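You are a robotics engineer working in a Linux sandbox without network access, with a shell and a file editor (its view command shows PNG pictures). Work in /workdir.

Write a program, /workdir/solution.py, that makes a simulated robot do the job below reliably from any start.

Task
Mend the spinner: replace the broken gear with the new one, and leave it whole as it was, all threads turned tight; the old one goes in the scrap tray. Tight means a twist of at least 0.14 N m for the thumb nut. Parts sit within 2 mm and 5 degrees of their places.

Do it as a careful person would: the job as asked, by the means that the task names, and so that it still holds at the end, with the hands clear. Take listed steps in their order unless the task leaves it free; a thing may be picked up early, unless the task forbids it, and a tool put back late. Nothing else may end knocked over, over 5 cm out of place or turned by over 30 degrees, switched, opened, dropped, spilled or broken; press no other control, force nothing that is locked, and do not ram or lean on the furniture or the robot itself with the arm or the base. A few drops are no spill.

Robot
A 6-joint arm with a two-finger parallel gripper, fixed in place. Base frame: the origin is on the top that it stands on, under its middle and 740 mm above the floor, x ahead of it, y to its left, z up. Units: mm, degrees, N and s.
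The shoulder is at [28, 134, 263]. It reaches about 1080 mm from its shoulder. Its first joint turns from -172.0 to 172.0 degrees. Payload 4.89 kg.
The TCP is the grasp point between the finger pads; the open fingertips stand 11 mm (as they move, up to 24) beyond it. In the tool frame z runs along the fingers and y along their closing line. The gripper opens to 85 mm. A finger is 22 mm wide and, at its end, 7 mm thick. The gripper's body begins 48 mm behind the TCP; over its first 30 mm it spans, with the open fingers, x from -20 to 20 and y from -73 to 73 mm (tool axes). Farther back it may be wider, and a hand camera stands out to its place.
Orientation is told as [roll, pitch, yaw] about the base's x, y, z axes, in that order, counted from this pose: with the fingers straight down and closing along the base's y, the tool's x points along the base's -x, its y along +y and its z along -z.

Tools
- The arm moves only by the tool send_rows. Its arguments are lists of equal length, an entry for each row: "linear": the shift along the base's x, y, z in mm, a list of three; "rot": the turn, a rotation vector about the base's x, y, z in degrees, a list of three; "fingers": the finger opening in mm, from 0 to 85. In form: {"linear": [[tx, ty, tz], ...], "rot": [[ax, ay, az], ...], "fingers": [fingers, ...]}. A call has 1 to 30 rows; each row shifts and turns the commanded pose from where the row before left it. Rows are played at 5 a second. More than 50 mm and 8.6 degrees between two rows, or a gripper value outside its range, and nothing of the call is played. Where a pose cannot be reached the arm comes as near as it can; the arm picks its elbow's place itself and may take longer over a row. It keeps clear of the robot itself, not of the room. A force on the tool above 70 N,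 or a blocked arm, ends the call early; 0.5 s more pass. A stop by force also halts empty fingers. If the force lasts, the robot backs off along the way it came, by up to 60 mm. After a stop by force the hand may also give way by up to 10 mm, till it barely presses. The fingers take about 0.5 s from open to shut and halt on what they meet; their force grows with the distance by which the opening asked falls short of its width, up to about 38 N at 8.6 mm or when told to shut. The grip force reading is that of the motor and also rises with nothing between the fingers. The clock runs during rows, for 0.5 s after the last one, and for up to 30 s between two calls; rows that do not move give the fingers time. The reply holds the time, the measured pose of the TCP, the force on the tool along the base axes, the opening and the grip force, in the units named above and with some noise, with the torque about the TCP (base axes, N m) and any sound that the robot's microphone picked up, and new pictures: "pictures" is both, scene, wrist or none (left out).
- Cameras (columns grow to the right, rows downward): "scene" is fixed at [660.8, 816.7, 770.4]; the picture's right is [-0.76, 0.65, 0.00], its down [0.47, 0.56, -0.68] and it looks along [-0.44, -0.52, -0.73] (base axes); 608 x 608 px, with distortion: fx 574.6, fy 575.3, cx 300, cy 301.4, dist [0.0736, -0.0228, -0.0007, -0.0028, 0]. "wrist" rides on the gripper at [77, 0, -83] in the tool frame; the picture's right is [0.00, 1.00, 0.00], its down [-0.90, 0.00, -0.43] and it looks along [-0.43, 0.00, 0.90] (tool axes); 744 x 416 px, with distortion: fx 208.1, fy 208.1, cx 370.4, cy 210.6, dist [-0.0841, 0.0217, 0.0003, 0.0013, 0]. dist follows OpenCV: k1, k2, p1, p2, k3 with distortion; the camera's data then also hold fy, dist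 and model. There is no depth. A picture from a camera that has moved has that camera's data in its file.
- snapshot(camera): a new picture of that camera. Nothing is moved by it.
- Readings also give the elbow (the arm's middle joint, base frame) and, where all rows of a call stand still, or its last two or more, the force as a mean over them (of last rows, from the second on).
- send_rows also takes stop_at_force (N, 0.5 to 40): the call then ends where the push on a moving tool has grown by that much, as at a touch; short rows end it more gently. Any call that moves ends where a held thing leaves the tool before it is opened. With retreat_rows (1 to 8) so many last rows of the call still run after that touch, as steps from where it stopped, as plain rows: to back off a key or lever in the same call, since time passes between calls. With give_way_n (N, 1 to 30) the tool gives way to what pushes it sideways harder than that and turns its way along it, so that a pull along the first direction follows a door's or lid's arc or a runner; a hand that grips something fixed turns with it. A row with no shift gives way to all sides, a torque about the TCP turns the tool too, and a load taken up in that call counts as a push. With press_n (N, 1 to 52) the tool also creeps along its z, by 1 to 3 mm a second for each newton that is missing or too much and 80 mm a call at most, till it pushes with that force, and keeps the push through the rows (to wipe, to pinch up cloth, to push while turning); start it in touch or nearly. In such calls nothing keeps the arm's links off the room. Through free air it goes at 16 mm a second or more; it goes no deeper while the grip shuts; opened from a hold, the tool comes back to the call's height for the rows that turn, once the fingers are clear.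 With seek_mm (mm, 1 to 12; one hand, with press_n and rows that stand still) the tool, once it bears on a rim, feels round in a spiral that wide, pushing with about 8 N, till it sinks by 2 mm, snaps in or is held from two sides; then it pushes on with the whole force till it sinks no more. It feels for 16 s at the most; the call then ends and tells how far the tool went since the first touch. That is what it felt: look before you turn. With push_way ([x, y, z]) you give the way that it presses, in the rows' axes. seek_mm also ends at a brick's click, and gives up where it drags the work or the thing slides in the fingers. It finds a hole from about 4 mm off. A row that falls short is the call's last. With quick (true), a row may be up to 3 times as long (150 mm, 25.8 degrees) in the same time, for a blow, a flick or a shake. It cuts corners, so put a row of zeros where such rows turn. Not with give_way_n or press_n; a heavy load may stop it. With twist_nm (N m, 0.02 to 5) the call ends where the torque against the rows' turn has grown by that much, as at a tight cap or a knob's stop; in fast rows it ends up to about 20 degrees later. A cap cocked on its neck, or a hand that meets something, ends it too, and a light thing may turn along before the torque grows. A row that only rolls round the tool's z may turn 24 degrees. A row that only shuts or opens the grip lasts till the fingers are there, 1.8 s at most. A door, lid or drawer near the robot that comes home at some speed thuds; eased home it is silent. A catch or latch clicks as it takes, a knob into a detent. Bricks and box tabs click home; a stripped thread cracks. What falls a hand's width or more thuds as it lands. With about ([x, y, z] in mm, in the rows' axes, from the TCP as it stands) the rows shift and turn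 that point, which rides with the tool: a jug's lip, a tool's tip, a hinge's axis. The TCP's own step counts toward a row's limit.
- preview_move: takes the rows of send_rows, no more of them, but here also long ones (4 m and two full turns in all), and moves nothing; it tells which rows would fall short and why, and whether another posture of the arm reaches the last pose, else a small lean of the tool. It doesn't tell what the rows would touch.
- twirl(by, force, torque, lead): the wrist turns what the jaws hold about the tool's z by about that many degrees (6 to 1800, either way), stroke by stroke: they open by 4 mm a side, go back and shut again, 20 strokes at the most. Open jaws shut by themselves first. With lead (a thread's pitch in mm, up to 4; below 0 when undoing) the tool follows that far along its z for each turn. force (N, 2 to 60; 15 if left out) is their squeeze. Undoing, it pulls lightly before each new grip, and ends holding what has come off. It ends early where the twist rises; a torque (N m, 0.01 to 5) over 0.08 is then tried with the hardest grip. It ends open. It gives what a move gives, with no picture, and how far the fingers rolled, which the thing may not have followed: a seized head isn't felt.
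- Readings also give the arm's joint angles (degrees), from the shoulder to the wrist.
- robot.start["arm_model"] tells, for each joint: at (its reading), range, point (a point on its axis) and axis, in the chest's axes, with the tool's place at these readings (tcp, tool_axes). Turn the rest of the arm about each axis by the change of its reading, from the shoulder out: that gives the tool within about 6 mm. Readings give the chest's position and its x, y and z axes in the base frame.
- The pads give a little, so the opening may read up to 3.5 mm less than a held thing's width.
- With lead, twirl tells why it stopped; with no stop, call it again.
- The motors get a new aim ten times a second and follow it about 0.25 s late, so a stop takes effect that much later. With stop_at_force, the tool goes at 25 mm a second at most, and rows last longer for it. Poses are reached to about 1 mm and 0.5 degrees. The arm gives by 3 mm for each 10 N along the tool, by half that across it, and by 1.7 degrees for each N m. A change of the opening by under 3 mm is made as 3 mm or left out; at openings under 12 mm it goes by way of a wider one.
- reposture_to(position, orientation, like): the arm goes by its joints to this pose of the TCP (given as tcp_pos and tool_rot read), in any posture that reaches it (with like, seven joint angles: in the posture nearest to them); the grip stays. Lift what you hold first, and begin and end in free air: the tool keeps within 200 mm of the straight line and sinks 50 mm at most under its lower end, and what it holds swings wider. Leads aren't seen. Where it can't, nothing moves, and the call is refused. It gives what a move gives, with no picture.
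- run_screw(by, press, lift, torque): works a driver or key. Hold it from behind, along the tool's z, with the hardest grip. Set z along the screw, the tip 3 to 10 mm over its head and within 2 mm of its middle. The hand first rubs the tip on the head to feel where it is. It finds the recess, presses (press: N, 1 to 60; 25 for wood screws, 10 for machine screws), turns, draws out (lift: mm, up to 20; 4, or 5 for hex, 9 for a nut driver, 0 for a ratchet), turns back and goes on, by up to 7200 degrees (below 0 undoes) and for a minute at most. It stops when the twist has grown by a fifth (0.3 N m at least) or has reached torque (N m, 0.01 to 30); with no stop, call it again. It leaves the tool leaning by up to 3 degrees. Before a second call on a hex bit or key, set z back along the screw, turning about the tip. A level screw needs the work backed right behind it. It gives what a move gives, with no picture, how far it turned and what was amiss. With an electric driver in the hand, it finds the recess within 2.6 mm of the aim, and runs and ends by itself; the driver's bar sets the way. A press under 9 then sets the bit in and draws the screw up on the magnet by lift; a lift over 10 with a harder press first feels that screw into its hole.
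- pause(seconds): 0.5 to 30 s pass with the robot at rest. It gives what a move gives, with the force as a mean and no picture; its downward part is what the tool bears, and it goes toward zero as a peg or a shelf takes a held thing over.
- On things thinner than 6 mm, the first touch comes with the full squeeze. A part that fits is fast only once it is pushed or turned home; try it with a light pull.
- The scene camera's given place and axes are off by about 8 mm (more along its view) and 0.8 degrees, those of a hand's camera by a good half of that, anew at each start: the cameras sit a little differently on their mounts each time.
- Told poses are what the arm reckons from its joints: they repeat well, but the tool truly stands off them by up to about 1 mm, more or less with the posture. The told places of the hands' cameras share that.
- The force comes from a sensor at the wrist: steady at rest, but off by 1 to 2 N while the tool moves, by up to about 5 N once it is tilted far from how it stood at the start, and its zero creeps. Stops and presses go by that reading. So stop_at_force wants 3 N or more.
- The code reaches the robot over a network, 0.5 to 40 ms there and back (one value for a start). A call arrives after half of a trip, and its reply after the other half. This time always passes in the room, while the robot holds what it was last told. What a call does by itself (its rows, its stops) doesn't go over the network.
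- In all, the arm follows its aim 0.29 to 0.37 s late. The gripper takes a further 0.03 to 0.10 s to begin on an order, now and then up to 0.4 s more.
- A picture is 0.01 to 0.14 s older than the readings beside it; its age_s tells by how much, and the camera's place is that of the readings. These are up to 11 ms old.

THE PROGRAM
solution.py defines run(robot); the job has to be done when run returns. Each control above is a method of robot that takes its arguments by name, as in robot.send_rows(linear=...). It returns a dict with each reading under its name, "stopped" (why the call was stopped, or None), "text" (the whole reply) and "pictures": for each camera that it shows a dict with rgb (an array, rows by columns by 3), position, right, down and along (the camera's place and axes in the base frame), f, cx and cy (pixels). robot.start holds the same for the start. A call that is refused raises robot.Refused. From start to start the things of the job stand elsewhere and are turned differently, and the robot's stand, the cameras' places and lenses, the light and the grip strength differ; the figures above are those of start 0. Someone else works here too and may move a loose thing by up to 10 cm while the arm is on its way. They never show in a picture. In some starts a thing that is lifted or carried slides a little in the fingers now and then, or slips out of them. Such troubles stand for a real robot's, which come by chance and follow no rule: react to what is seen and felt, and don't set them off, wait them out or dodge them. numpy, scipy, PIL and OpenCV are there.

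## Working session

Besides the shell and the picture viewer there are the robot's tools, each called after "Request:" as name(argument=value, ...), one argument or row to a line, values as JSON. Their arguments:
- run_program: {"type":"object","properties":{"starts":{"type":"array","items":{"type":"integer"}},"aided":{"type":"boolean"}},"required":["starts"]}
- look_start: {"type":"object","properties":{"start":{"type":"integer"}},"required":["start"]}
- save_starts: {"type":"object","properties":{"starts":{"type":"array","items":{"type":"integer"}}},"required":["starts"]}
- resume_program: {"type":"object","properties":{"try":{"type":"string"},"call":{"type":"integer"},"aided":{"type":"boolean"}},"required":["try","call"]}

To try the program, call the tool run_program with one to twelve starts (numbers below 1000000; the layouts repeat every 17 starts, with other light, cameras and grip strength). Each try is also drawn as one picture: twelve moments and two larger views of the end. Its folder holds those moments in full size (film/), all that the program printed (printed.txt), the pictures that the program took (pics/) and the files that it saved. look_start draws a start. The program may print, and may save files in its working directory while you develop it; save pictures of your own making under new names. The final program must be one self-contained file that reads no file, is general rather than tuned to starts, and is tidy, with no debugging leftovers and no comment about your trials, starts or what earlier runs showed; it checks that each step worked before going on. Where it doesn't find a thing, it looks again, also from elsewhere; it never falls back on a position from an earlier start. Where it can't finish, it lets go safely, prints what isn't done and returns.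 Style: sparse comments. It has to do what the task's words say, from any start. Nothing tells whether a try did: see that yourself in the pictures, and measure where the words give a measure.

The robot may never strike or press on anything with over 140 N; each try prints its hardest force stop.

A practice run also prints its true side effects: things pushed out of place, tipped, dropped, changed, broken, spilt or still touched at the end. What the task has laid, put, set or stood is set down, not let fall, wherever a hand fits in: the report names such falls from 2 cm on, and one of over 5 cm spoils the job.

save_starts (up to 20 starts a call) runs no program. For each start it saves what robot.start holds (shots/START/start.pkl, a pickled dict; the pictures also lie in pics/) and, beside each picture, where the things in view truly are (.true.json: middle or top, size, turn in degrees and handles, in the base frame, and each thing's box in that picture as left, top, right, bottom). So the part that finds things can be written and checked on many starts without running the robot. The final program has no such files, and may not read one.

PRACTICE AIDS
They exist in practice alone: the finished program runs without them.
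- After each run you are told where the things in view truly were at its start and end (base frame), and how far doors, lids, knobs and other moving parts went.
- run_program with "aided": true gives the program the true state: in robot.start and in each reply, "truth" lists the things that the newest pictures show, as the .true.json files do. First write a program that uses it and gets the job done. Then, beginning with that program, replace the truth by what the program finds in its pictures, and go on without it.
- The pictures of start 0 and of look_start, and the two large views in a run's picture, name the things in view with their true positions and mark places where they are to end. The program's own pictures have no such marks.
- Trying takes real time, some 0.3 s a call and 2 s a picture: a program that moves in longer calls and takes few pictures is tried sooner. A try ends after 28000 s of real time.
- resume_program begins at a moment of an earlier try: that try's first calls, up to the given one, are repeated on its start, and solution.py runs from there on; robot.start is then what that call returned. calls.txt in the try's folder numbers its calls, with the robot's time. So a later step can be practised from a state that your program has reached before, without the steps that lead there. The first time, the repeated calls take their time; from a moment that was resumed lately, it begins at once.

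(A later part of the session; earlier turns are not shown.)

View /workdir/pics/a.png

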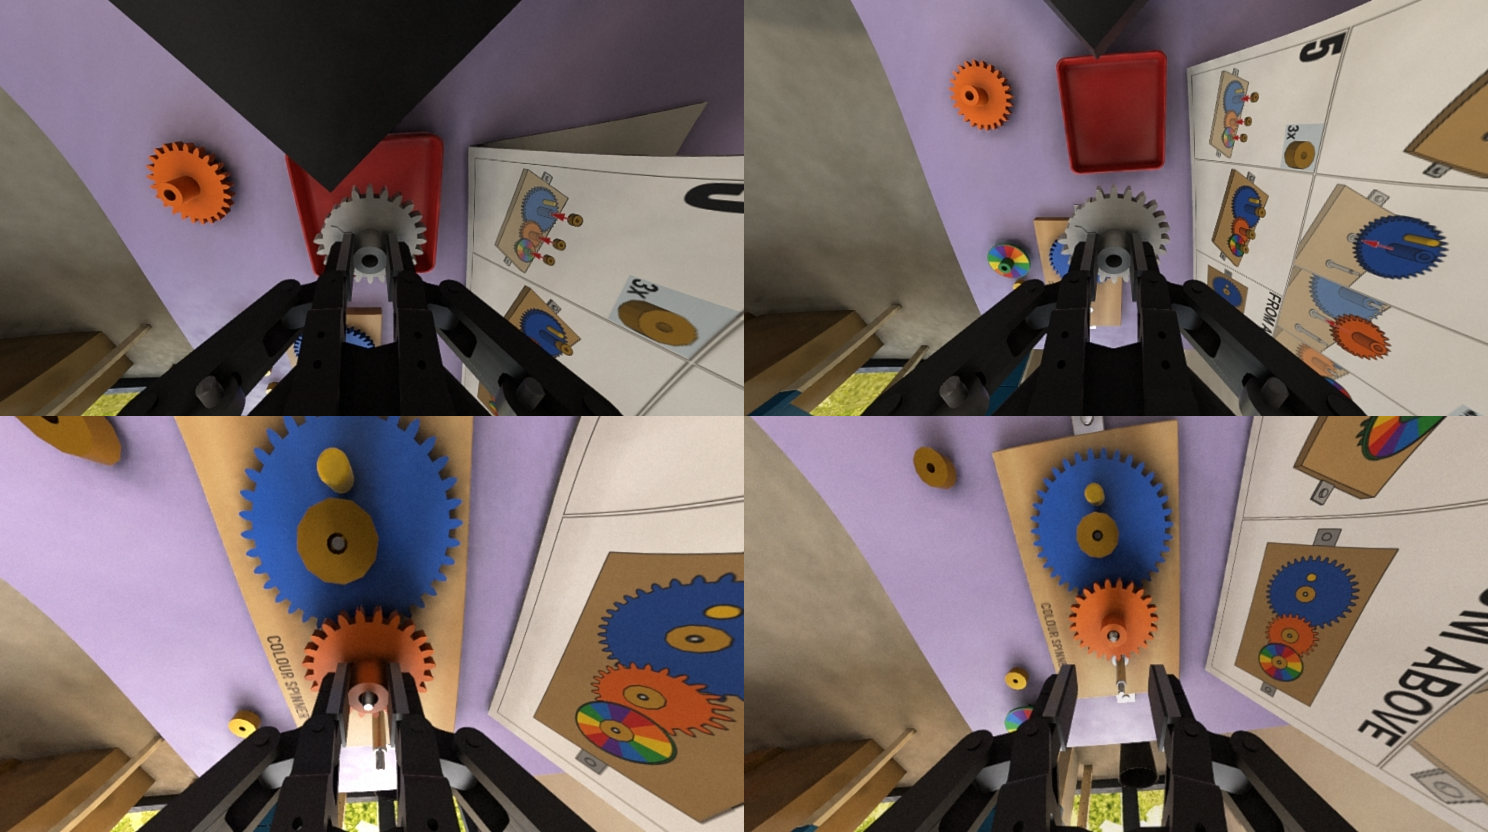

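```bash
cd /workdir && grep -n "# tight" runs/012_start11/trace.txt; awk '/STEP tighten the gear/,/STEP tighten the wheel/' runs/012_start11/trace.txt | grep -v preview | tail -32 | cut -c1-260; echo; awk '/STEP tighten the gear/,/nut at/' runs/012_start6/trace.txt | grep -v preview | cut -c1-200
```

```text
371:   # tight 2147.00 [0.21 0.19 0.14 0.14 0.09 0.09 0.15 0.19 0.25 0.21]
447:   # tight 2148.50 [0.2  0.12 0.13 0.13 0.13 0.03 0.09 0.13 0.18 0.2  0.22 0.24]
225 send_ro n14 d[0.0, 0.0, 0.0] r[0.0, 0.0, 320.0] f40.0  -> t476.6 p[80.1, 647.9, 75.9] r[0.2, -0.1, -123.5] F[-0.8, 0.7, 0.7] T-0.01 w40.4
226 send_ro n3 d[0.3, -0.2, 2.0] r[-0.1, 0.3, -0.2] f40.0  -> t477.8 p[79.8, 648.0, 78.2] r[0.2, -0.2, -123.5] F[-0.84, 0.11, 0.28] T-0.02 w40.4
227 send_ro n3 d[0.0, 0.0, 0.0] r[0.0, 0.0, 0.0] f10.0  -> t479.3 p[79.3, 648.6, 78.4] r[0.0, -0.2, -123.5] F[-2.52, 1.76, -0.24] T-0.01 w26.0
228 send_ro n15 d[0.0, 0.0, 0.0] r[0.0, 0.0, -320.2] f10.0 {'press_n': 4, 'twist_nm': 0.1} -> t483.8 p[79.1, 648.5, 77.3] r[0.0, -0.1, -83.8] F[-3.6, -1.0, 5.2] T0.02 w26.0
229 send_ro n3 d[0.0, 0.0, 0.0] r[0.0, 0.0, 0.0] f40.0  -> t485.7 p[79.0, 648.5, 77.3] r[-0.1, -0.1, -83.8] F[-1.23, -0.24, 0.52] T0.0 w40.4
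230 send_ro n14 d[0.0, 0.0, 0.0] r[0.0, 0.0, 320.2] f40.0  -> t489.1 p[80.3, 648.0, 75.4] r[0.0, -0.3, -123.6] F[-0.4, 0.4, 0.7] T-0.01 w40.4
231 send_ro n3 d[0.3, -0.1, 2.3] r[0.1, -0.1, -0.2] f40.0  -> t490.4 p[80.6, 647.6, 78.4] r[0.0, -0.2, -123.8] F[-1.22, -0.19, 0.74] T-0.01 w40.4
232 send_ro n3 d[0.0, 0.0, 0.0] r[0.0, 0.0, 0.0] f10.0  -> t491.8 p[79.4, 648.6, 78.6] r[-0.2, -0.2, -123.8] F[-3.37, 1.32, 0.84] T0.0 w25.2
233 send_ro n28 d[0.0, 0.0, 0.0] r[0.0, 0.0, -320.0] f10.0 {'press_n': 4, 'twist_nm': 0.1} -> t498.1 p[79.1, 648.4, 77.6] r[-0.1, 0.2, -83.7] F[-6.0, 1.6, 5.1] T0.02 w25.2
234 send_ro n3 d[0.0, 0.0, 0.0] r[0.0, 0.0, 0.0] f40.0  -> t499.9 p[79.0, 648.4, 77.5] r[-0.1, 0.1, -83.8] F[-0.8, 0.36, 0.47] T-0.01 w40.0
235 send_ro n14 d[0.0, 0.0, 0.0] r[0.0, 0.0, 320.1] f40.0  -> t503.4 p[80.4, 647.6, 75.7] r[0.2, -0.4, -123.8] F[-1.1, 0.2, -0.4] T0.0 w40.0
236 send_ro n3 d[0.3, 0.0, 2.0] r[-0.2, 0.0, -0.1] f40.0  -> t504.6 p[80.5, 647.8, 77.6] r[0.1, -0.4, -124.0] F[-1.09, 0.31, -0.13] T0.0 w40.0
237 send_ro n3 d[0.0, 0.0, 0.0] r[0.0, 0.0, 0.0] f10.0  -> t506.1 p[79.3, 648.5, 78.1] r[-0.2, -0.4, -124.0] F[-4.09, 2.16, 0.31] T-0.01 w25.6
238 send_ro n28 d[0.0, 0.0, 0.0] r[0.0, 0.0, -319.8] f10.0 {'press_n': 4, 'twist_nm': 0.1} -> t507.8 p[79.6, 648.3, 77.9] r[-0.1, -0.5, -176.0] F[-0.8, 0.4, 1.1] T-0.24 w25.2 STOP stopped in row 7: the torque grew by the amount asked; the commanded pose is now
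239 send_ro n3 d[0.0, 0.0, 0.0] r[0.0, 0.0, 0.0] f40.0  -> t509.3 p[79.6, 648.3, 77.9] r[-0.1, -0.5, -175.4] F[-0.9, -0.18, 1.02] T0.0 w40.4
240 send_ro n1 d[0.0, 0.0, 0.0] r[0.0, 0.0, -18.5] f40.0  -> t510.1 p[79.6, 648.3, 77.8] r[-0.1, -0.5, 166.0] F[-1.3, 0.4, 0.5] T-0.01 w40.4
241 send_ro n3 d[-0.2, 0.1, 1.7] r[-0.2, -0.5, 0.7] f40.0  -> t511.4 p[79.6, 648.2, 79.7] r[0.0, 0.0, 166.6] F[-0.66, -0.11, 0.23] T-0.02 w40.4
242 send_ro n3 d[0.0, 0.0, 0.0] r[0.0, 0.0, 0.0] f10.0  -> t512.8 p[79.5, 648.0, 79.9] r[0.0, 0.0, 166.6] F[-0.79, -0.73, 0.91] T-0.01 w26.0
243 send_ro n3 d[0.0, 0.0, 0.0] r[0.0, 0.0, -1.5] f10.0  -> t514.1 p[79.5, 648.0, 79.9] r[0.0, 0.0, 165.7] F[-1.0, -0.34, 0.36] T0.19 w26.0
244 send_ro n3 d[0.0, 0.0, 0.0] r[0.0, 0.0, -1.5] f10.0  -> t515.3 p[79.5, 648.0, 79.9] r[0.0, 0.0, 164.2] F[-1.27, 0.2, 0.31] T0.17 w26.0
245 send_ro n3 d[0.0, 0.0, 0.0] r[0.0, 0.0, -1.5] f10.0  -> t516.6 p[79.4, 648.0, 79.8] r[0.0, 0.0, 162.7] F[-1.29, -0.1, 0.12] T0.12 w25.6
246 send_ro n3 d[0.0, 0.0, 0.0] r[0.0, 0.0, -1.5] f10.0  -> t517.8 p[79.4, 648.0, 79.8] r[0.0, 0.0, 161.0] F[-1.41, -0.09, 0.42] T0.12 w25.6
247 send_ro n3 d[0.0, 0.0, 0.0] r[0.0, 0.0, -1.5] f10.0  -> t519.1 p[79.3, 648.0, 79.8] r[0.0, 0.0, 159.5] F[-0.95, 0.47, 0.87] T0.07 w25.6
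248 send_ro n3 d[0.0, 0.0, 0.0] r[0.0, 0.0, -1.5] f10.0  -> t520.3 p[79.3, 648.0, 79.9] r[0.0, 0.0, 158.0] F[-1.13, 0.72, 0.9] T0.07 w25.6
249 send_ro n3 d[0.0, 0.0, 0.0] r[0.0, 0.0, -1.5] f10.0  -> t521.6 p[79.3, 648.0, 79.9] r[0.0, 0.0, 156.6] F[-0.72, 0.26, 0.63] T0.13 w25.2
250 send_ro n3 d[0.0, 0.0, 0.0] r[0.0, 0.0, -1.5] f10.0  -> t522.8 p[79.2, 648.0, 79.9] r[0.0, 0.0, 155.1] F[-0.6, -0.53, 0.03] T0.17 w25.2
251 send_ro n3 d[0.0, 0.0, 0.0] r[0.0, 0.0, -1.5] f10.0  -> t524.1 p[79.2, 648.0, 79.8] r[-0.1, 0.0, 153.9] F[-0.42, -0.07, 0.06] T0.23 w25.2
252 send_ro n3 d[0.0, 0.0, 0.0] r[0.0, 0.0, -1.5] f10.0  -> t525.3 p[79.2, 648.0, 79.8] r[-0.1, 0.0, 152.0] F[-0.2, -0.22, -0.06] T0.19 w25.2
   # tight 2147.00 [0.21 0.19 0.14 0.14 0.09 0.09 0.15 0.19 0.25 0.21]
253 send_ro n3 d[0.0, 0.0, 0.0] r[0.0, 0.0, 0.0] f40.0  -> t526.8 p[79.2, 648.0, 79.8] r[-0.1, 0.0, 152.0] F[-0.43, -0.19, -0.19] T-0.02 w40.4
254 send_ro n5 d[0.0, 0.0, 30.4] r[0.0, -0.0, 0.7] f40.0  -> t528.4 p[79.4, 648.1, 109.7] r[-0.2, 0.0, 152.5] F[-1.52, -0.2, 0.06] T-0.03 w40.4
   # STEP tighten the wheel nut

   # STEP tighten the gear nut
193 send_ro n7 d[125.2, 0.5, 0.2] r[0.0, 0.0, 0.3] f40.0 {'pictures': 'wrist'} -> t397.7 p[254.8, 703.9, 129.5] r[-0.1, 0.1, 89.7] F[0.1, 0.03, 0.79] T-0.01 w39.6
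   # search gear nut [254.88 646.24] 0.96
195 send_ro n4 d[-0.0, -57.7, 0.2] r[0.0, 0.0, 0.1] f40.0  -> t399.2 p[255.2, 646.2, 129.6] r[-0.1, 0.1, 90.2] F[-0.75, -0.19, 1.25] T0.0 w39.6
196 send_ro n5 d[-0.1, 0.0, -61.5] r[0.0, 0.0, -0.1] f40.0  -> t400.8 p[254.9, 646.3, 68.3] r[-0.1, 0.1, 90.2] F[-0.47, 0.08, 0.79] T0.01 w39.6
197 send_ro n8 d[0.0, 0.0, -20.0] r[0.0, 0.0, 0.0] f40.0 {'stop_at_force': 5.0, 'pictures': 'wrist'} -> t403.0 p[255.1, 646.3, 48.9] r[-0.1, 0.1, 90.2] F[0.27, 0.37, 1.74] T0.01 w39.6
   # hole [254.95 646.12] off [ 0.07 -0.13] size 3.18 fill 1.00 contrast 0.86 face 0.56
198 send_ro n8 d[0.0, 0.0, -21.8] r[0.0, 0.0, 0.0] f40.0 {'stop_at_force': 5.0, 'pictures': 'wrist'} -> t405.2 p[254.9, 646.4, 26.8] r[0.0, 0.1, 90.2] F[0.12, -0.02, 0.85] T-0.01 w39.6
   # hole [254.88 646.21] off [-0.07  0.09] size 3.10 fill 1.00 contrast 0.92 face 0.60
199 send_ro n3 d[0.0, 0.0, 0.0] r[0.0, 0.0, 0.0] f10.0 {'pictures': 'wrist'} -> t406.6 p[254.9, 646.4, 26.9] r[0.0, 0.1, 90.2] F[-0.02, 0.05, 1.13] T0.0 w26.1
   # hole [254.89 646.3 ] off [-0.06  0.18] size 3.06 fill 1.00 contrast 0.93 face 0.58
   # hold gear nut [ -0.08   0.01 -12.9 ]
200 send_ro n9 d[0.0, 0.0, 82.3] r[0.0, 0.0, 0.1] f10.0  -> t408.5 p[254.8, 646.3, 108.4] r[-0.1, 0.1, 90.2] F[-0.5, 0.1, 0.3] T-0.01 w9.6 STOP stopped in row 8: the held thing left the tool; the comm
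   # TROUBLE a part slipped out
201 send_ro n3 d[0.0, 0.0, 0.0] r[0.0, 0.0, 0.0] f40.0  -> t409.9 p[254.8, 646.3, 108.4] r[0.0, 0.1, 90.2] F[-0.39, 0.04, 0.94] T0.0 w40.5
202 send_ro n4 d[0.0, 0.0, 21.6] r[0.1, 0.1, -0.0] f40.0  -> t411.4 p[254.9, 646.4, 129.5] r[0.0, 0.1, 90.2] F[-0.04, 0.35, 0.28] T0.0 w40.5
204 send_ro n4 d[-0.0, 56.5, 0.2] r[0.0, 0.0, -0.2] f40.0 {'pictures': 'wrist'} -> t412.8 p[254.9, 702.4, 129.8] r[0.0, 0.1, 90.2] F[0.24, 0.65, 0.5] T-0.01 w40.5
   # search gear nut [258.72 641.11] 0.95
206 send_ro n19 d[12.3, -61.6, 0.1] r[0.0, 0.0, 89.9] f40.0 {'pictures': 'wrist'} -> t417.2 p[266.8, 641.8, 129.7] r[0.0, 0.0, 179.8] F[-0.4, -0.06, 0.3] T0.0 w40.5
208 send_ro n28 d[-15.3, -0.2, 0.1] r[0.0, -0.0, -165.1] f40.0  -> t423.4 p[251.5, 641.7, 130.4] r[-0.1, 0.0, 14.7] F[0.0, 0.8, 1.2] T0.0 w40.5
209 send_ro n8 d[-1.4, -0.0, 0.0] r[0.0, 0.0, -14.8] f40.0 {'pictures': 'wrist'} -> t425.7 p[250.5, 641.4, 130.1] r[-0.1, 0.0, 0.1] F[-0.09, 0.08, 1.34] T0.0 w40.5
   # hole [258.74 640.48] off [ 0.11 -0.54] size 2.83 fill 1.00 contrast 0.91 face 0.54
   # measured gear nut [258.63 641.02] foot 6.00 tilt 0.00 0.00 score 2.80
211 send_ro n19 d[4.3, -6.7, 30.0] r[0.0, 0.0, 90.0] f40.0 {'pictures': 'wrist'} -> t430.2 p[254.4, 634.2, 160.3] r[0.1, -0.2, 90.1] F[0.35, 0.38, 0.6] T-0.01 w40.5
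   # spot [254.7  577.85] -0.00 82.00
214 send_ro n4 d[4.0, 6.6, -30.1] r[-0.1, -0.0, -0.0] f40.0  -> t431.7 p[258.3, 641.2, 129.3] r[0.1, -0.2, 90.0] F[0.29, 0.74, 0.97] T0.0 w40.5
215 send_ro n28 d[0.0, 0.0, -97.2] r[0.0, 0.0, 0.0] f40.0 {'stop_at_force': 4} -> t438.8 p[258.7, 641.5, 33.8] r[0.1, -0.2, 90.1] F[-0.58, 0.13, 1.32] T0.01 w40.5
216 send_ro n3 d[0.0, 0.0, 0.0] r[0.0, 0.0, 0.0] f10.0  -> t440.2 p[258.8, 641.7, 33.3] r[-0.1, 0.2, 90.0] F[-0.07, 0.36, 2.01] T0.0 w25.2
   # hold gear nut [ -0.64   0.19 -13.3 ]
217 send_ro n17 d[0.0, 0.0, 76.7] r[-0.1, -0.0, -0.0] f10.0  -> t444.3 p[258.5, 640.8, 109.4] r[-0.1, 0.2, 90.1] F[-0.46, -0.09, -0.15] T-0.01 w25.2
218 send_ro n7 d[-3.6, -62.5, -0.0] r[0.1, 0.0, -0.0] f10.0  -> t446.3 p[254.5, 578.3, 109.8] r[-0.1, 0.2, 90.1] F[0.16, 0.63, 0.27] T-0.01 w25.2
219 send_ro n6 d[0.1, 0.1, -47.1] r[0.1, 0.0, -0.0] f10.0  -> t448.1 p[254.3, 578.7, 62.1] r[0.2, -0.2, 90.1] F[0.0, 0.35, 0.92] T0.01 w25.2
220 send_ro n21 d[0.0, 0.0, -42.9] r[0.0, 0.0, 0.0] f10.0 {'stop_at_force': 5.0} -> t450.3 p[254.7, 578.8, 33.0] r[0.2, -0.2, 90.1] F[0.1, 0.7, 1.8] T0.0 w25.2 STOP stopped in row 8: the force on the 
   # set down True 5.70
221 send_ro n3 d[0.0, 0.0, 0.0] r[0.0, 0.0, 0.0] f40.0  -> t451.7 p[254.7, 578.8, 33.0] r[0.2, -0.2, 90.1] F[-0.04, 0.65, 1.48] T0.0 w39.9
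222 send_ro n10 d[0.0, 0.0, 97.0] r[-0.2, -0.2, -0.0] f40.0 {'pictures': 'wrist'} -> t454.3 p[254.8, 578.5, 129.8] r[-0.1, 0.2, 90.1] F[0.44, 0.12, 0.77] T0.0 w39.9
224 send_ro n4 d[-0.3, 56.1, 0.1] r[0.1, 0.0, -0.1] f40.0 {'pictures': 'wrist'} -> t455.7 p[254.1, 634.9, 130.0] r[-0.1, 0.2, 90.1] F[-0.32, 0.31, 1.03] T-0.02 w39.9
   # search gear nut [254.37 578.12] 0.97
226 send_ro n4 d[0.0, -56.7, 0.0] r[0.1, 0.0, -0.0] f40.0  -> t457.2 p[254.8, 578.0, 130.0] r[-0.1, 0.2, 90.1] F[0.27, -0.61, 1.09] T0.0 w39.9
227 send_ro n5 d[-0.1, 0.0, -61.6] r[0.1, 0.0, -0.0] f40.0  -> t458.8 p[254.6, 577.8, 68.3] r[-0.1, 0.2, 90.1] F[0.22, 0.27, 1.17] T0.02 w39.9
228 send_ro n8 d[0.0, 0.0, -20.0] r[0.0, 0.0, 0.0] f40.0 {'stop_at_force': 5.0, 'pictures': 'wrist'} -> t461.0 p[254.7, 577.9, 48.6] r[-0.1, 0.2, 90.1] F[-0.29, 0.49, 1.41] T0.01 w39.9
   # hole [254.62 578.18] off [0.25 0.06] size 3.14 fill 1.00 contrast 0.86 face 0.52
229 send_ro n8 d[0.0, 0.0, -21.8] r[0.0, 0.0, 0.0] f40.0 {'stop_at_force': 5.0, 'pictures': 'wrist'} -> t463.2 p[254.8, 578.0, 26.5] r[-0.1, 0.2, 90.1] F[-0.54, 0.26, 1.22] T0.02 w39.9
   # hole [254.44 577.99] off [-0.18 -0.19] size 3.09 fill 1.00 contrast 0.92 face 0.60
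230 send_ro n3 d[0.0, 0.0, 0.0] r[0.0, 0.0, 0.0] f10.0 {'pictures': 'wrist'} -> t464.7 p[254.8, 578.0, 26.5] r[-0.1, 0.2, 89.6] F[0.5, 0.17, 1.26] T0.01 w25.2
   # hole [254.54 577.99] off [-0.08 -0.19] size 3.04 fill 1.00 contrast 0.92 face 0.52
   # hold gear nut [  0.03   0.28 -12.5 ]
231 send_ro n9 d[0.0, 0.0, 81.9] r[0.1, 0.0, -0.4] f10.0  -> t467.1 p[254.8, 578.0, 107.9] r[-0.1, 0.2, 89.6] F[-0.35, 0.02, -0.09] T-0.02 w25.2
232 send_ro n13 d[-124.6, 69.8, 0.2] r[0.1, 0.0, 0.4] f10.0  -> t470.3 p[129.9, 647.9, 108.1] r[0.1, -0.2, 89.6] F[0.86, 0.45, 0.71] T0.01 w25.2
233 send_ro n3 d[0.0, -0.0, -3.9] r[-0.1, -0.0, 0.1] f10.0 {'pictures': 'wrist'} -> t471.5 p[130.0, 647.7, 104.5] r[0.1, -0.2, 90.1] F[-0.56, 0.12, 1.16] T0.0 w25.2
   # hole [129.84 645.12] off [ 0.15 -2.65] size 2.99 fill 1.00 contrast 0.85 face 0.49
   # TROUBLE the gear nut slid in the fingers
234 send_ro n13 d[124.8, -69.8, 4.0] r[-0.1, -0.0, -0.0] f10.0  -> t474.8 p[254.8, 578.1, 108.2] r[0.0, 0.1, 90.0] F[-0.07, 0.05, 0.89] T-0.01 w25.2
235 send_ro n6 d[0.0, -0.0, -46.9] r[0.0, 0.0, 0.0] f10.0  -> t476.6 p[254.5, 578.1, 61.1] r[0.0, 0.1, 90.0] F[0.19, 0.32, 1.08] T0.0 w25.2
236 send_ro n21 d[0.0, 0.0, -42.9] r[0.0, 0.0, 0.0] f10.0 {'stop_at_force': 5.0} -> t479.2 p[254.4, 577.9, 30.3] r[0.0, 0.1, 90.0] F[-0.6, 0.3, 2.2] T0.0 w25.2 STOP stopped in row 11: the force on the
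   # set down True 3.80
237 send_ro n3 d[0.0, 0.0, 0.0] r[0.0, 0.0, 0.0] f40.0  -> t480.6 p[254.4, 577.9, 30.3] r[0.0, 0.1, 90.0] F[-0.47, 0.3, 1.7] T0.01 w39.9
238 send_ro n10 d[0.0, 0.0, 99.7] r[0.1, -0.0, 0.0] f40.0 {'pictures': 'wrist'} -> t483.2 p[254.0, 577.6, 130.3] r[0.0, 0.1, 90.0] F[-0.54, 0.6, 0.74] T-0.01 w39.9
240 send_ro n4 d[-0.2, 56.7, -0.1] r[0.0, 0.0, 0.0] f40.0 {'pictures': 'wrist'} -> t484.7 p[253.8, 634.0, 129.9] r[0.0, 0.1, 90.0] F[-0.2, 0.29, 1.37] T-0.01 w39.9
   # search gear nut [254.03 577.82] 0.97
242 send_ro n4 d[0.0, -56.5, 0.0] r[0.0, 0.0, 0.0] f40.0  -> t486.1 p[255.0, 577.9, 130.2] r[0.0, -0.1, 90.0] F[-0.11, 0.03, 0.96] T0.01 w39.9
243 send_ro n5 d[-0.3, -0.0, -61.7] r[-0.0, -0.0, 0.0] f40.0  -> t487.7 p[253.6, 577.6, 68.2] r[0.0, -0.1, 90.0] F[-0.18, 0.77, 1.13] T0.0 w39.9
244 send_ro n8 d[0.0, 0.0, -19.9] r[0.0, 0.0, 0.0] f40.0 {'stop_at_force': 5.0, 'pictures': 'wrist'} -> t489.9 p[253.6, 577.5, 48.7] r[0.0, -0.1, 90.0] F[-0.6, 0.99, 1.39] T0.01 w39.9
   # hole [253.94 578.1 ] off [-0.09  0.28] size 3.14 fill 1.00 contrast 0.87 face 0.53
245 send_ro n8 d[0.0, 0.0, -21.8] r[0.0, 0.0, 0.0] f40.0 {'stop_at_force': 5.0, 'pictures': 'wrist'} -> t492.2 p[253.9, 577.4, 26.0] r[0.0, -0.1, 90.0] F[0.69, -0.04, 1.69] T0.0 w39.9
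   # hole [254.08 577.92] off [ 0.14 -0.18] size 3.10 fill 1.00 contrast 0.93 face 0.60
246 send_ro n3 d[0.0, 0.0, 0.0] r[0.0, 0.0, 0.0] f10.0 {'pictures': 'wrist'} -> t493.6 p[253.9, 577.4, 26.1] r[0.0, -0.1, 90.0] F[0.64, -0.01, 1.9] T-0.01 w25.2
   # hole [253.65 578.07] off [-0.28 -0.03] size 3.07 fill 1.00 contrast 0.92 face 0.59
   # hold gear nut [  0.65   0.25 -12.1 ]
247 send_ro n9 d[0.0, 0.0, 81.5] r[-0.0, -0.0, -0.0] f10.0  -> t496.1 p[254.0, 577.3, 107.3] r[0.0, -0.1, 90.0] F[-0.32, 0.54, 0.35] T-0.01 w25.2
248 send_ro n13 d[-124.0, 69.6, -3.8] r[-0.0, -0.0, 0.0] f10.0 {'pictures': 'wrist'} -> t499.3 p[130.3, 647.0, 103.6] r[0.0, -0.1, 90.0] F[-0.05, 0.57, 0.57] T0.0 w25.2
   # hole [129.98 647.7 ] off [-0.07  0.02] size 3.09 fill 1.00 contrast 0.90 face 0.55
249 send_ro n16 d[0.0, 0.0, -22.9] r[0.0, 0.0, 0.0] f10.0 {'stop_at_force': 5.0} -> t502.2 p[130.0, 646.6, 84.1] r[0.0, 0.0, 90.0] F[-1.5, -0.7, -0.2] T0.0 w25.2 STOP stopped in row 12: the force on t
   # nut at 58.00 [ 0.07 -0.57]
```

```bash
cd /workdir && for s in 0 3; do grep "# spot" runs/012_start$s/trace.txt; awk '/STEP tighten the gear/,/measured/' runs/012_start$s/trace.txt | grep -v preview | cut -c1-170; done; awk '/STEP tighten the wheel/,/measured/' runs/012_start6/trace.txt | grep -v preview | cut -c1-200 | tail -12; grep -h "# set down" runs/012_start*/trace.txt | awk '{print $5}' | sort -n | tr '\n' ' '
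```

```text
   # spot [254.38 618.25] -0.00 109.84
   # spot [254.64 408.25] -0.00 82.61
   # spot [254.29 688.25] -0.00 74.00
   # spot [200.72 352.25] -55.79 80.62
   # spot [-125.45  347.95] -inf 31.05
   # spot [-125.54  417.95] -inf 32.56
   # spot [ 32.38 697.95] -84.76 98.49
   # spot [ 54.64 353.95] -73.59 56.00
   # spot [  4.29 693.95] -6.00 64.00
   # spot [254.46 548.25] -0.00 82.00
   # STEP tighten the gear nut
229 send_ro n9 d[125.2, -138.1, -0.1] r[0.0, -0.1, -0.1] f40.0 {'pictures': 'wrist'} -> t462.6 p[254.6, 464.7, 130.0] r[-0.1, 0.2, 89.7] F[0.04, -0.12, 0.45] T0.01 w40.1
   # search gear nut [254.55 408.02] 0.96
231 send_ro n4 d[-0.0, -56.7, 0.0] r[0.1, 0.0, 0.1] f40.0  -> t464.1 p[254.6, 407.9, 130.1] r[-0.1, -0.1, 90.2] F[-0.18, -0.22, 0.15] T0.0 w40.1
232 send_ro n5 d[-0.0, 0.0, -61.6] r[-0.0, 0.0, -0.0] f40.0  -> t465.7 p[254.9, 408.1, 68.4] r[-0.1, 0.0, 90.2] F[0.36, -0.18, 0.65] T0.0 w40.1
233 send_ro n8 d[0.0, 0.0, -20.0] r[0.0, 0.0, 0.0] f40.0 {'stop_at_force': 5.0, 'pictures': 'wrist'} -> t467.9 p[254.7, 408.2, 48.0] r[-0.1, 0.0, 90.2] F[-0.21, 0.16, 0.5
234 send_ro n3 d[0.0, 0.0, 0.0] r[0.0, 0.0, 0.0] f40.0  -> t469.1 p[254.8, 408.2, 48.1] r[-0.1, 0.0, 90.2] F[-0.25, 0.18, 0.46] T0.01 w40.1
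236 send_ro n9 d[0.0, 0.0, 81.6] r[-0.0, 0.0, 0.1] f40.0  -> t471.6 p[254.6, 407.7, 129.9] r[-0.1, -0.1, 90.2] F[-0.13, -0.12, -0.12] T-0.02 w40.1
237 send_ro n4 d[-0.2, 56.7, 0.0] r[-0.0, 0.0, -0.1] f40.0 {'pictures': 'wrist'} -> t473.0 p[254.1, 464.8, 129.6] r[-0.1, 0.0, 90.2] F[-0.51, -0.15, 0.29] T0.0 w40.1
   # search gear nut [341.46 419.93] 0.95
239 send_ro n5 d[87.0, 11.9, 0.1] r[-0.0, 0.0, -0.0] f40.0 {'pictures': 'wrist'} -> t474.6 p[341.5, 476.8, 129.7] r[-0.1, -0.1, 89.7] F[-0.31, 0.1, 0.55] T0.0 w40.1
   # search gear nut [342.37 419.84] 0.97
241 send_ro n19 d[9.3, -56.8, 0.1] r[-0.0, 0.0, 90.1] f40.0 {'pictures': 'wrist'} -> t479.1 p[350.4, 420.0, 129.8] r[-0.2, 0.1, 179.8] F[-0.37, 0.01, 0.37] T-0.01 w40.1
243 send_ro n28 d[-15.3, -0.1, 0.1] r[-0.0, 0.0, -165.1] f40.0  -> t485.4 p[335.3, 419.7, 129.9] r[0.0, 0.0, 14.8] F[-0.1, -0.2, 0.5] T0.0 w40.1
244 send_ro n8 d[-1.4, -0.0, 0.0] r[0.0, -0.0, -14.8] f40.0 {'pictures': 'wrist'} -> t487.6 p[333.6, 420.0, 129.8] r[0.0, 0.0, 0.3] F[-0.15, -0.33, 0.19] T0.0 w40.1
   # hole [342.1  419.46] off [-0.22 -0.5 ] size 2.85 fill 1.00 contrast 0.90 face 0.48
   # measured gear nut [342.32 419.96] foot 4.00 tilt 0.00 0.00 score 2.85
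   # spot [304.65 717.94] -0.00 108.76
   # spot [304.8  647.94] -0.00 82.00
   # spot [304.94 577.94] -0.00 82.00
   # spot [323.09 493.94] -22.80 68.00
   # spot [304.8  647.94] -0.00 67.94
   # STEP tighten the gear nut
196 send_ro n7 d[125.0, 2.1, 0.1] r[0.0, 0.0, 0.0] f40.0 {'pictures': 'wrist'} -> t414.5 p[304.7, 704.4, 129.5] r[-0.1, 0.1, 90.1] F[0.45, 1.07, 0.03] T0.02 w39.9
   # search gear nut [304.43 647.83] 0.97
198 send_ro n4 d[-0.1, -56.7, 0.2] r[0.0, 0.0, 0.0] f40.0  -> t416.0 p[303.9, 648.0, 129.6] r[0.0, -0.1, 90.1] F[0.94, 0.57, 0.46] T0.02 w39.9
199 send_ro n5 d[0.2, -0.1, -61.5] r[-0.0, -0.0, 0.0] f40.0  -> t417.7 p[304.6, 647.6, 68.2] r[0.0, 0.0, 90.1] F[1.24, 0.99, 0.52] T0.02 w39.7
200 send_ro n8 d[0.0, 0.0, -19.9] r[0.0, 0.0, 0.0] f40.0 {'stop_at_force': 5.0, 'pictures': 'wrist'} -> t420.0 p[304.7, 647.5, 48.2] r[0.0, 0.0, 90.1] F[1.57, 0.14, 0.71]
201 send_ro n3 d[0.0, 0.0, 0.0] r[0.0, 0.0, 0.0] f40.0  -> t421.3 p[304.7, 647.5, 48.3] r[0.0, 0.0, 90.1] F[1.5, 0.16, 0.69] T0.02 w39.7
203 send_ro n9 d[0.0, 0.0, 81.6] r[0.0, -0.0, -0.0] f40.0  -> t423.8 p[304.6, 647.9, 129.6] r[0.0, 0.0, 90.1] F[1.19, 0.38, 0.04] T0.01 w39.9
204 send_ro n4 d[-0.2, 56.6, 0.1] r[-0.0, 0.0, 0.0] f40.0 {'pictures': 'wrist'} -> t425.3 p[304.3, 704.3, 129.9] r[0.0, 0.0, 90.1] F[1.14, 0.81, 0.28] T0.02 w39.7
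   # search gear nut [297.34 593.74] 0.95
206 send_ro n4 d[-7.1, -54.1, 0.0] r[-0.0, 0.0, 0.0] f40.0 {'pictures': 'wrist'} -> t426.8 p[297.1, 650.3, 129.9] r[0.0, -0.1, 90.1] F[0.33, 0.01, -0.26] T0.03 w39.9
   # search gear nut [297.25 592.65] 0.96
208 send_ro n19 d[8.5, -57.7, 0.0] r[-0.0, -0.0, 90.0] f40.0 {'pictures': 'wrist'} -> t431.3 p[305.6, 592.9, 130.1] r[-0.3, -0.2, -179.8] F[0.78, 1.31, -0.02] T0.01 w39.9
210 send_ro n28 d[-15.4, -0.1, -0.0] r[-0.1, -0.0, -165.2] f40.0  -> t437.7 p[290.8, 593.0, 129.9] r[0.2, -0.2, 15.1] F[1.4, 0.9, 0.0] T0.01 w39.9
211 send_ro n8 d[-1.4, -0.0, -0.0] r[-0.0, 0.0, -14.8] f40.0 {'pictures': 'wrist'} -> t440.0 p[289.2, 592.9, 130.0] r[0.1, -0.3, 0.2] F[1.33, 0.06, 0.11] T0.02 w39.9
   # hole [297.66 592.52] off [ 0.47 -0.21] size 2.87 fill 1.00 contrast 0.90 face 0.38
   # measured gear nut [297.19 592.74] foot 4.00 tilt 0.00 0.00 score 2.83
299 send_ro n15 d[124.8, 126.9, 0.1] r[-0.1, 0.0, -65.5] f40.0 {'pictures': 'wrist'} -> t607.6 p[254.8, 774.4, 129.7] r[0.0, 0.2, 90.3] F[0.0, -0.08, 1.05] T-0.01 w39.9
   # search wheel nut [254.35 717.06] 0.96
301 send_ro n4 d[-0.2, -57.6, 0.1] r[0.1, 0.0, -0.1] f40.0  -> t609.1 p[253.9, 716.7, 130.1] r[0.1, 0.0, 90.3] F[0.08, 0.44, 0.73] T0.0 w39.9
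302 send_ro n5 d[0.1, 0.1, -61.6] r[0.0, -0.0, -0.1] f40.0  -> t610.7 p[254.2, 717.1, 68.6] r[0.1, 0.0, 90.3] F[-0.3, 0.84, 0.86] T0.0 w39.9
303 send_ro n8 d[0.0, 0.0, -20.1] r[0.0, 0.0, 0.0] f40.0 {'stop_at_force': 5.0, 'pictures': 'wrist'} -> t612.9 p[254.2, 717.3, 48.5] r[0.1, 0.0, 90.3] F[0.35, 0.28, 1.11] T0.0 w39.9
   # hole [254.41 716.74] off [ 0.06 -0.32] size 3.16 fill 1.00 contrast 0.85 face 0.59
304 send_ro n8 d[0.0, 0.0, -21.8] r[0.0, 0.0, 0.0] f40.0 {'stop_at_force': 5.0, 'pictures': 'wrist'} -> t615.1 p[254.3, 717.4, 26.8] r[0.1, 0.0, 90.3] F[-0.54, 0.4, 1.77] T0.0 w39.9
   # hole [254.35 716.54] off [-0.07 -0.19] size 3.08 fill 1.00 contrast 0.92 face 0.71
305 send_ro n3 d[0.0, 0.0, 0.0] r[0.0, 0.0, 0.0] f10.0 {'pictures': 'wrist'} -> t616.6 p[254.3, 717.5, 26.9] r[0.1, 0.0, 90.3] F[-0.52, 0.58, 2.07] T-0.01 w25.2
   # hole [254.2 716.7] off [-0.21 -0.04] size 3.06 fill 1.00 contrast 0.93 face 0.60
   # hold wheel nut [ -0.8    0.08 -12.9 ]
306 send_ro n9 d[0.0, 0.0, 82.3] r[0.0, -0.0, 0.2] f10.0  -> t618.8 p[254.4, 717.2, 108.8] r[0.1, 0.0, 90.3] F[0.13, 0.18, 0.69] T-0.01 w9.9 STOP stopped in row 9: the held thing left the tool; the co
-0.70 -0.70 -0.60 -0.60 -0.60 -0.50 -0.50 -0.50 -0.50 -0.50 -0.50 -0.50 -0.40 -0.40 -0.40 -0.40 -0.40 -0.40 -0.40 -0.30 -0.30 -0.20 -0.20 -0.20 -0.10 -0.00 0.10 0.10 0.20 0.40 0.40 0.50 0.50 0.50 0.50 0.70 0.70 0.70 0.70 0.80 1.40 3.10 3.70 3.80 3.80 3.90 4.20 4.30 4.40 4.50 4.50 4.50 4.50 4.50 4.60 4.60 4.60 4.71 5.00 5.10 5.60 5.70 13.80 
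```

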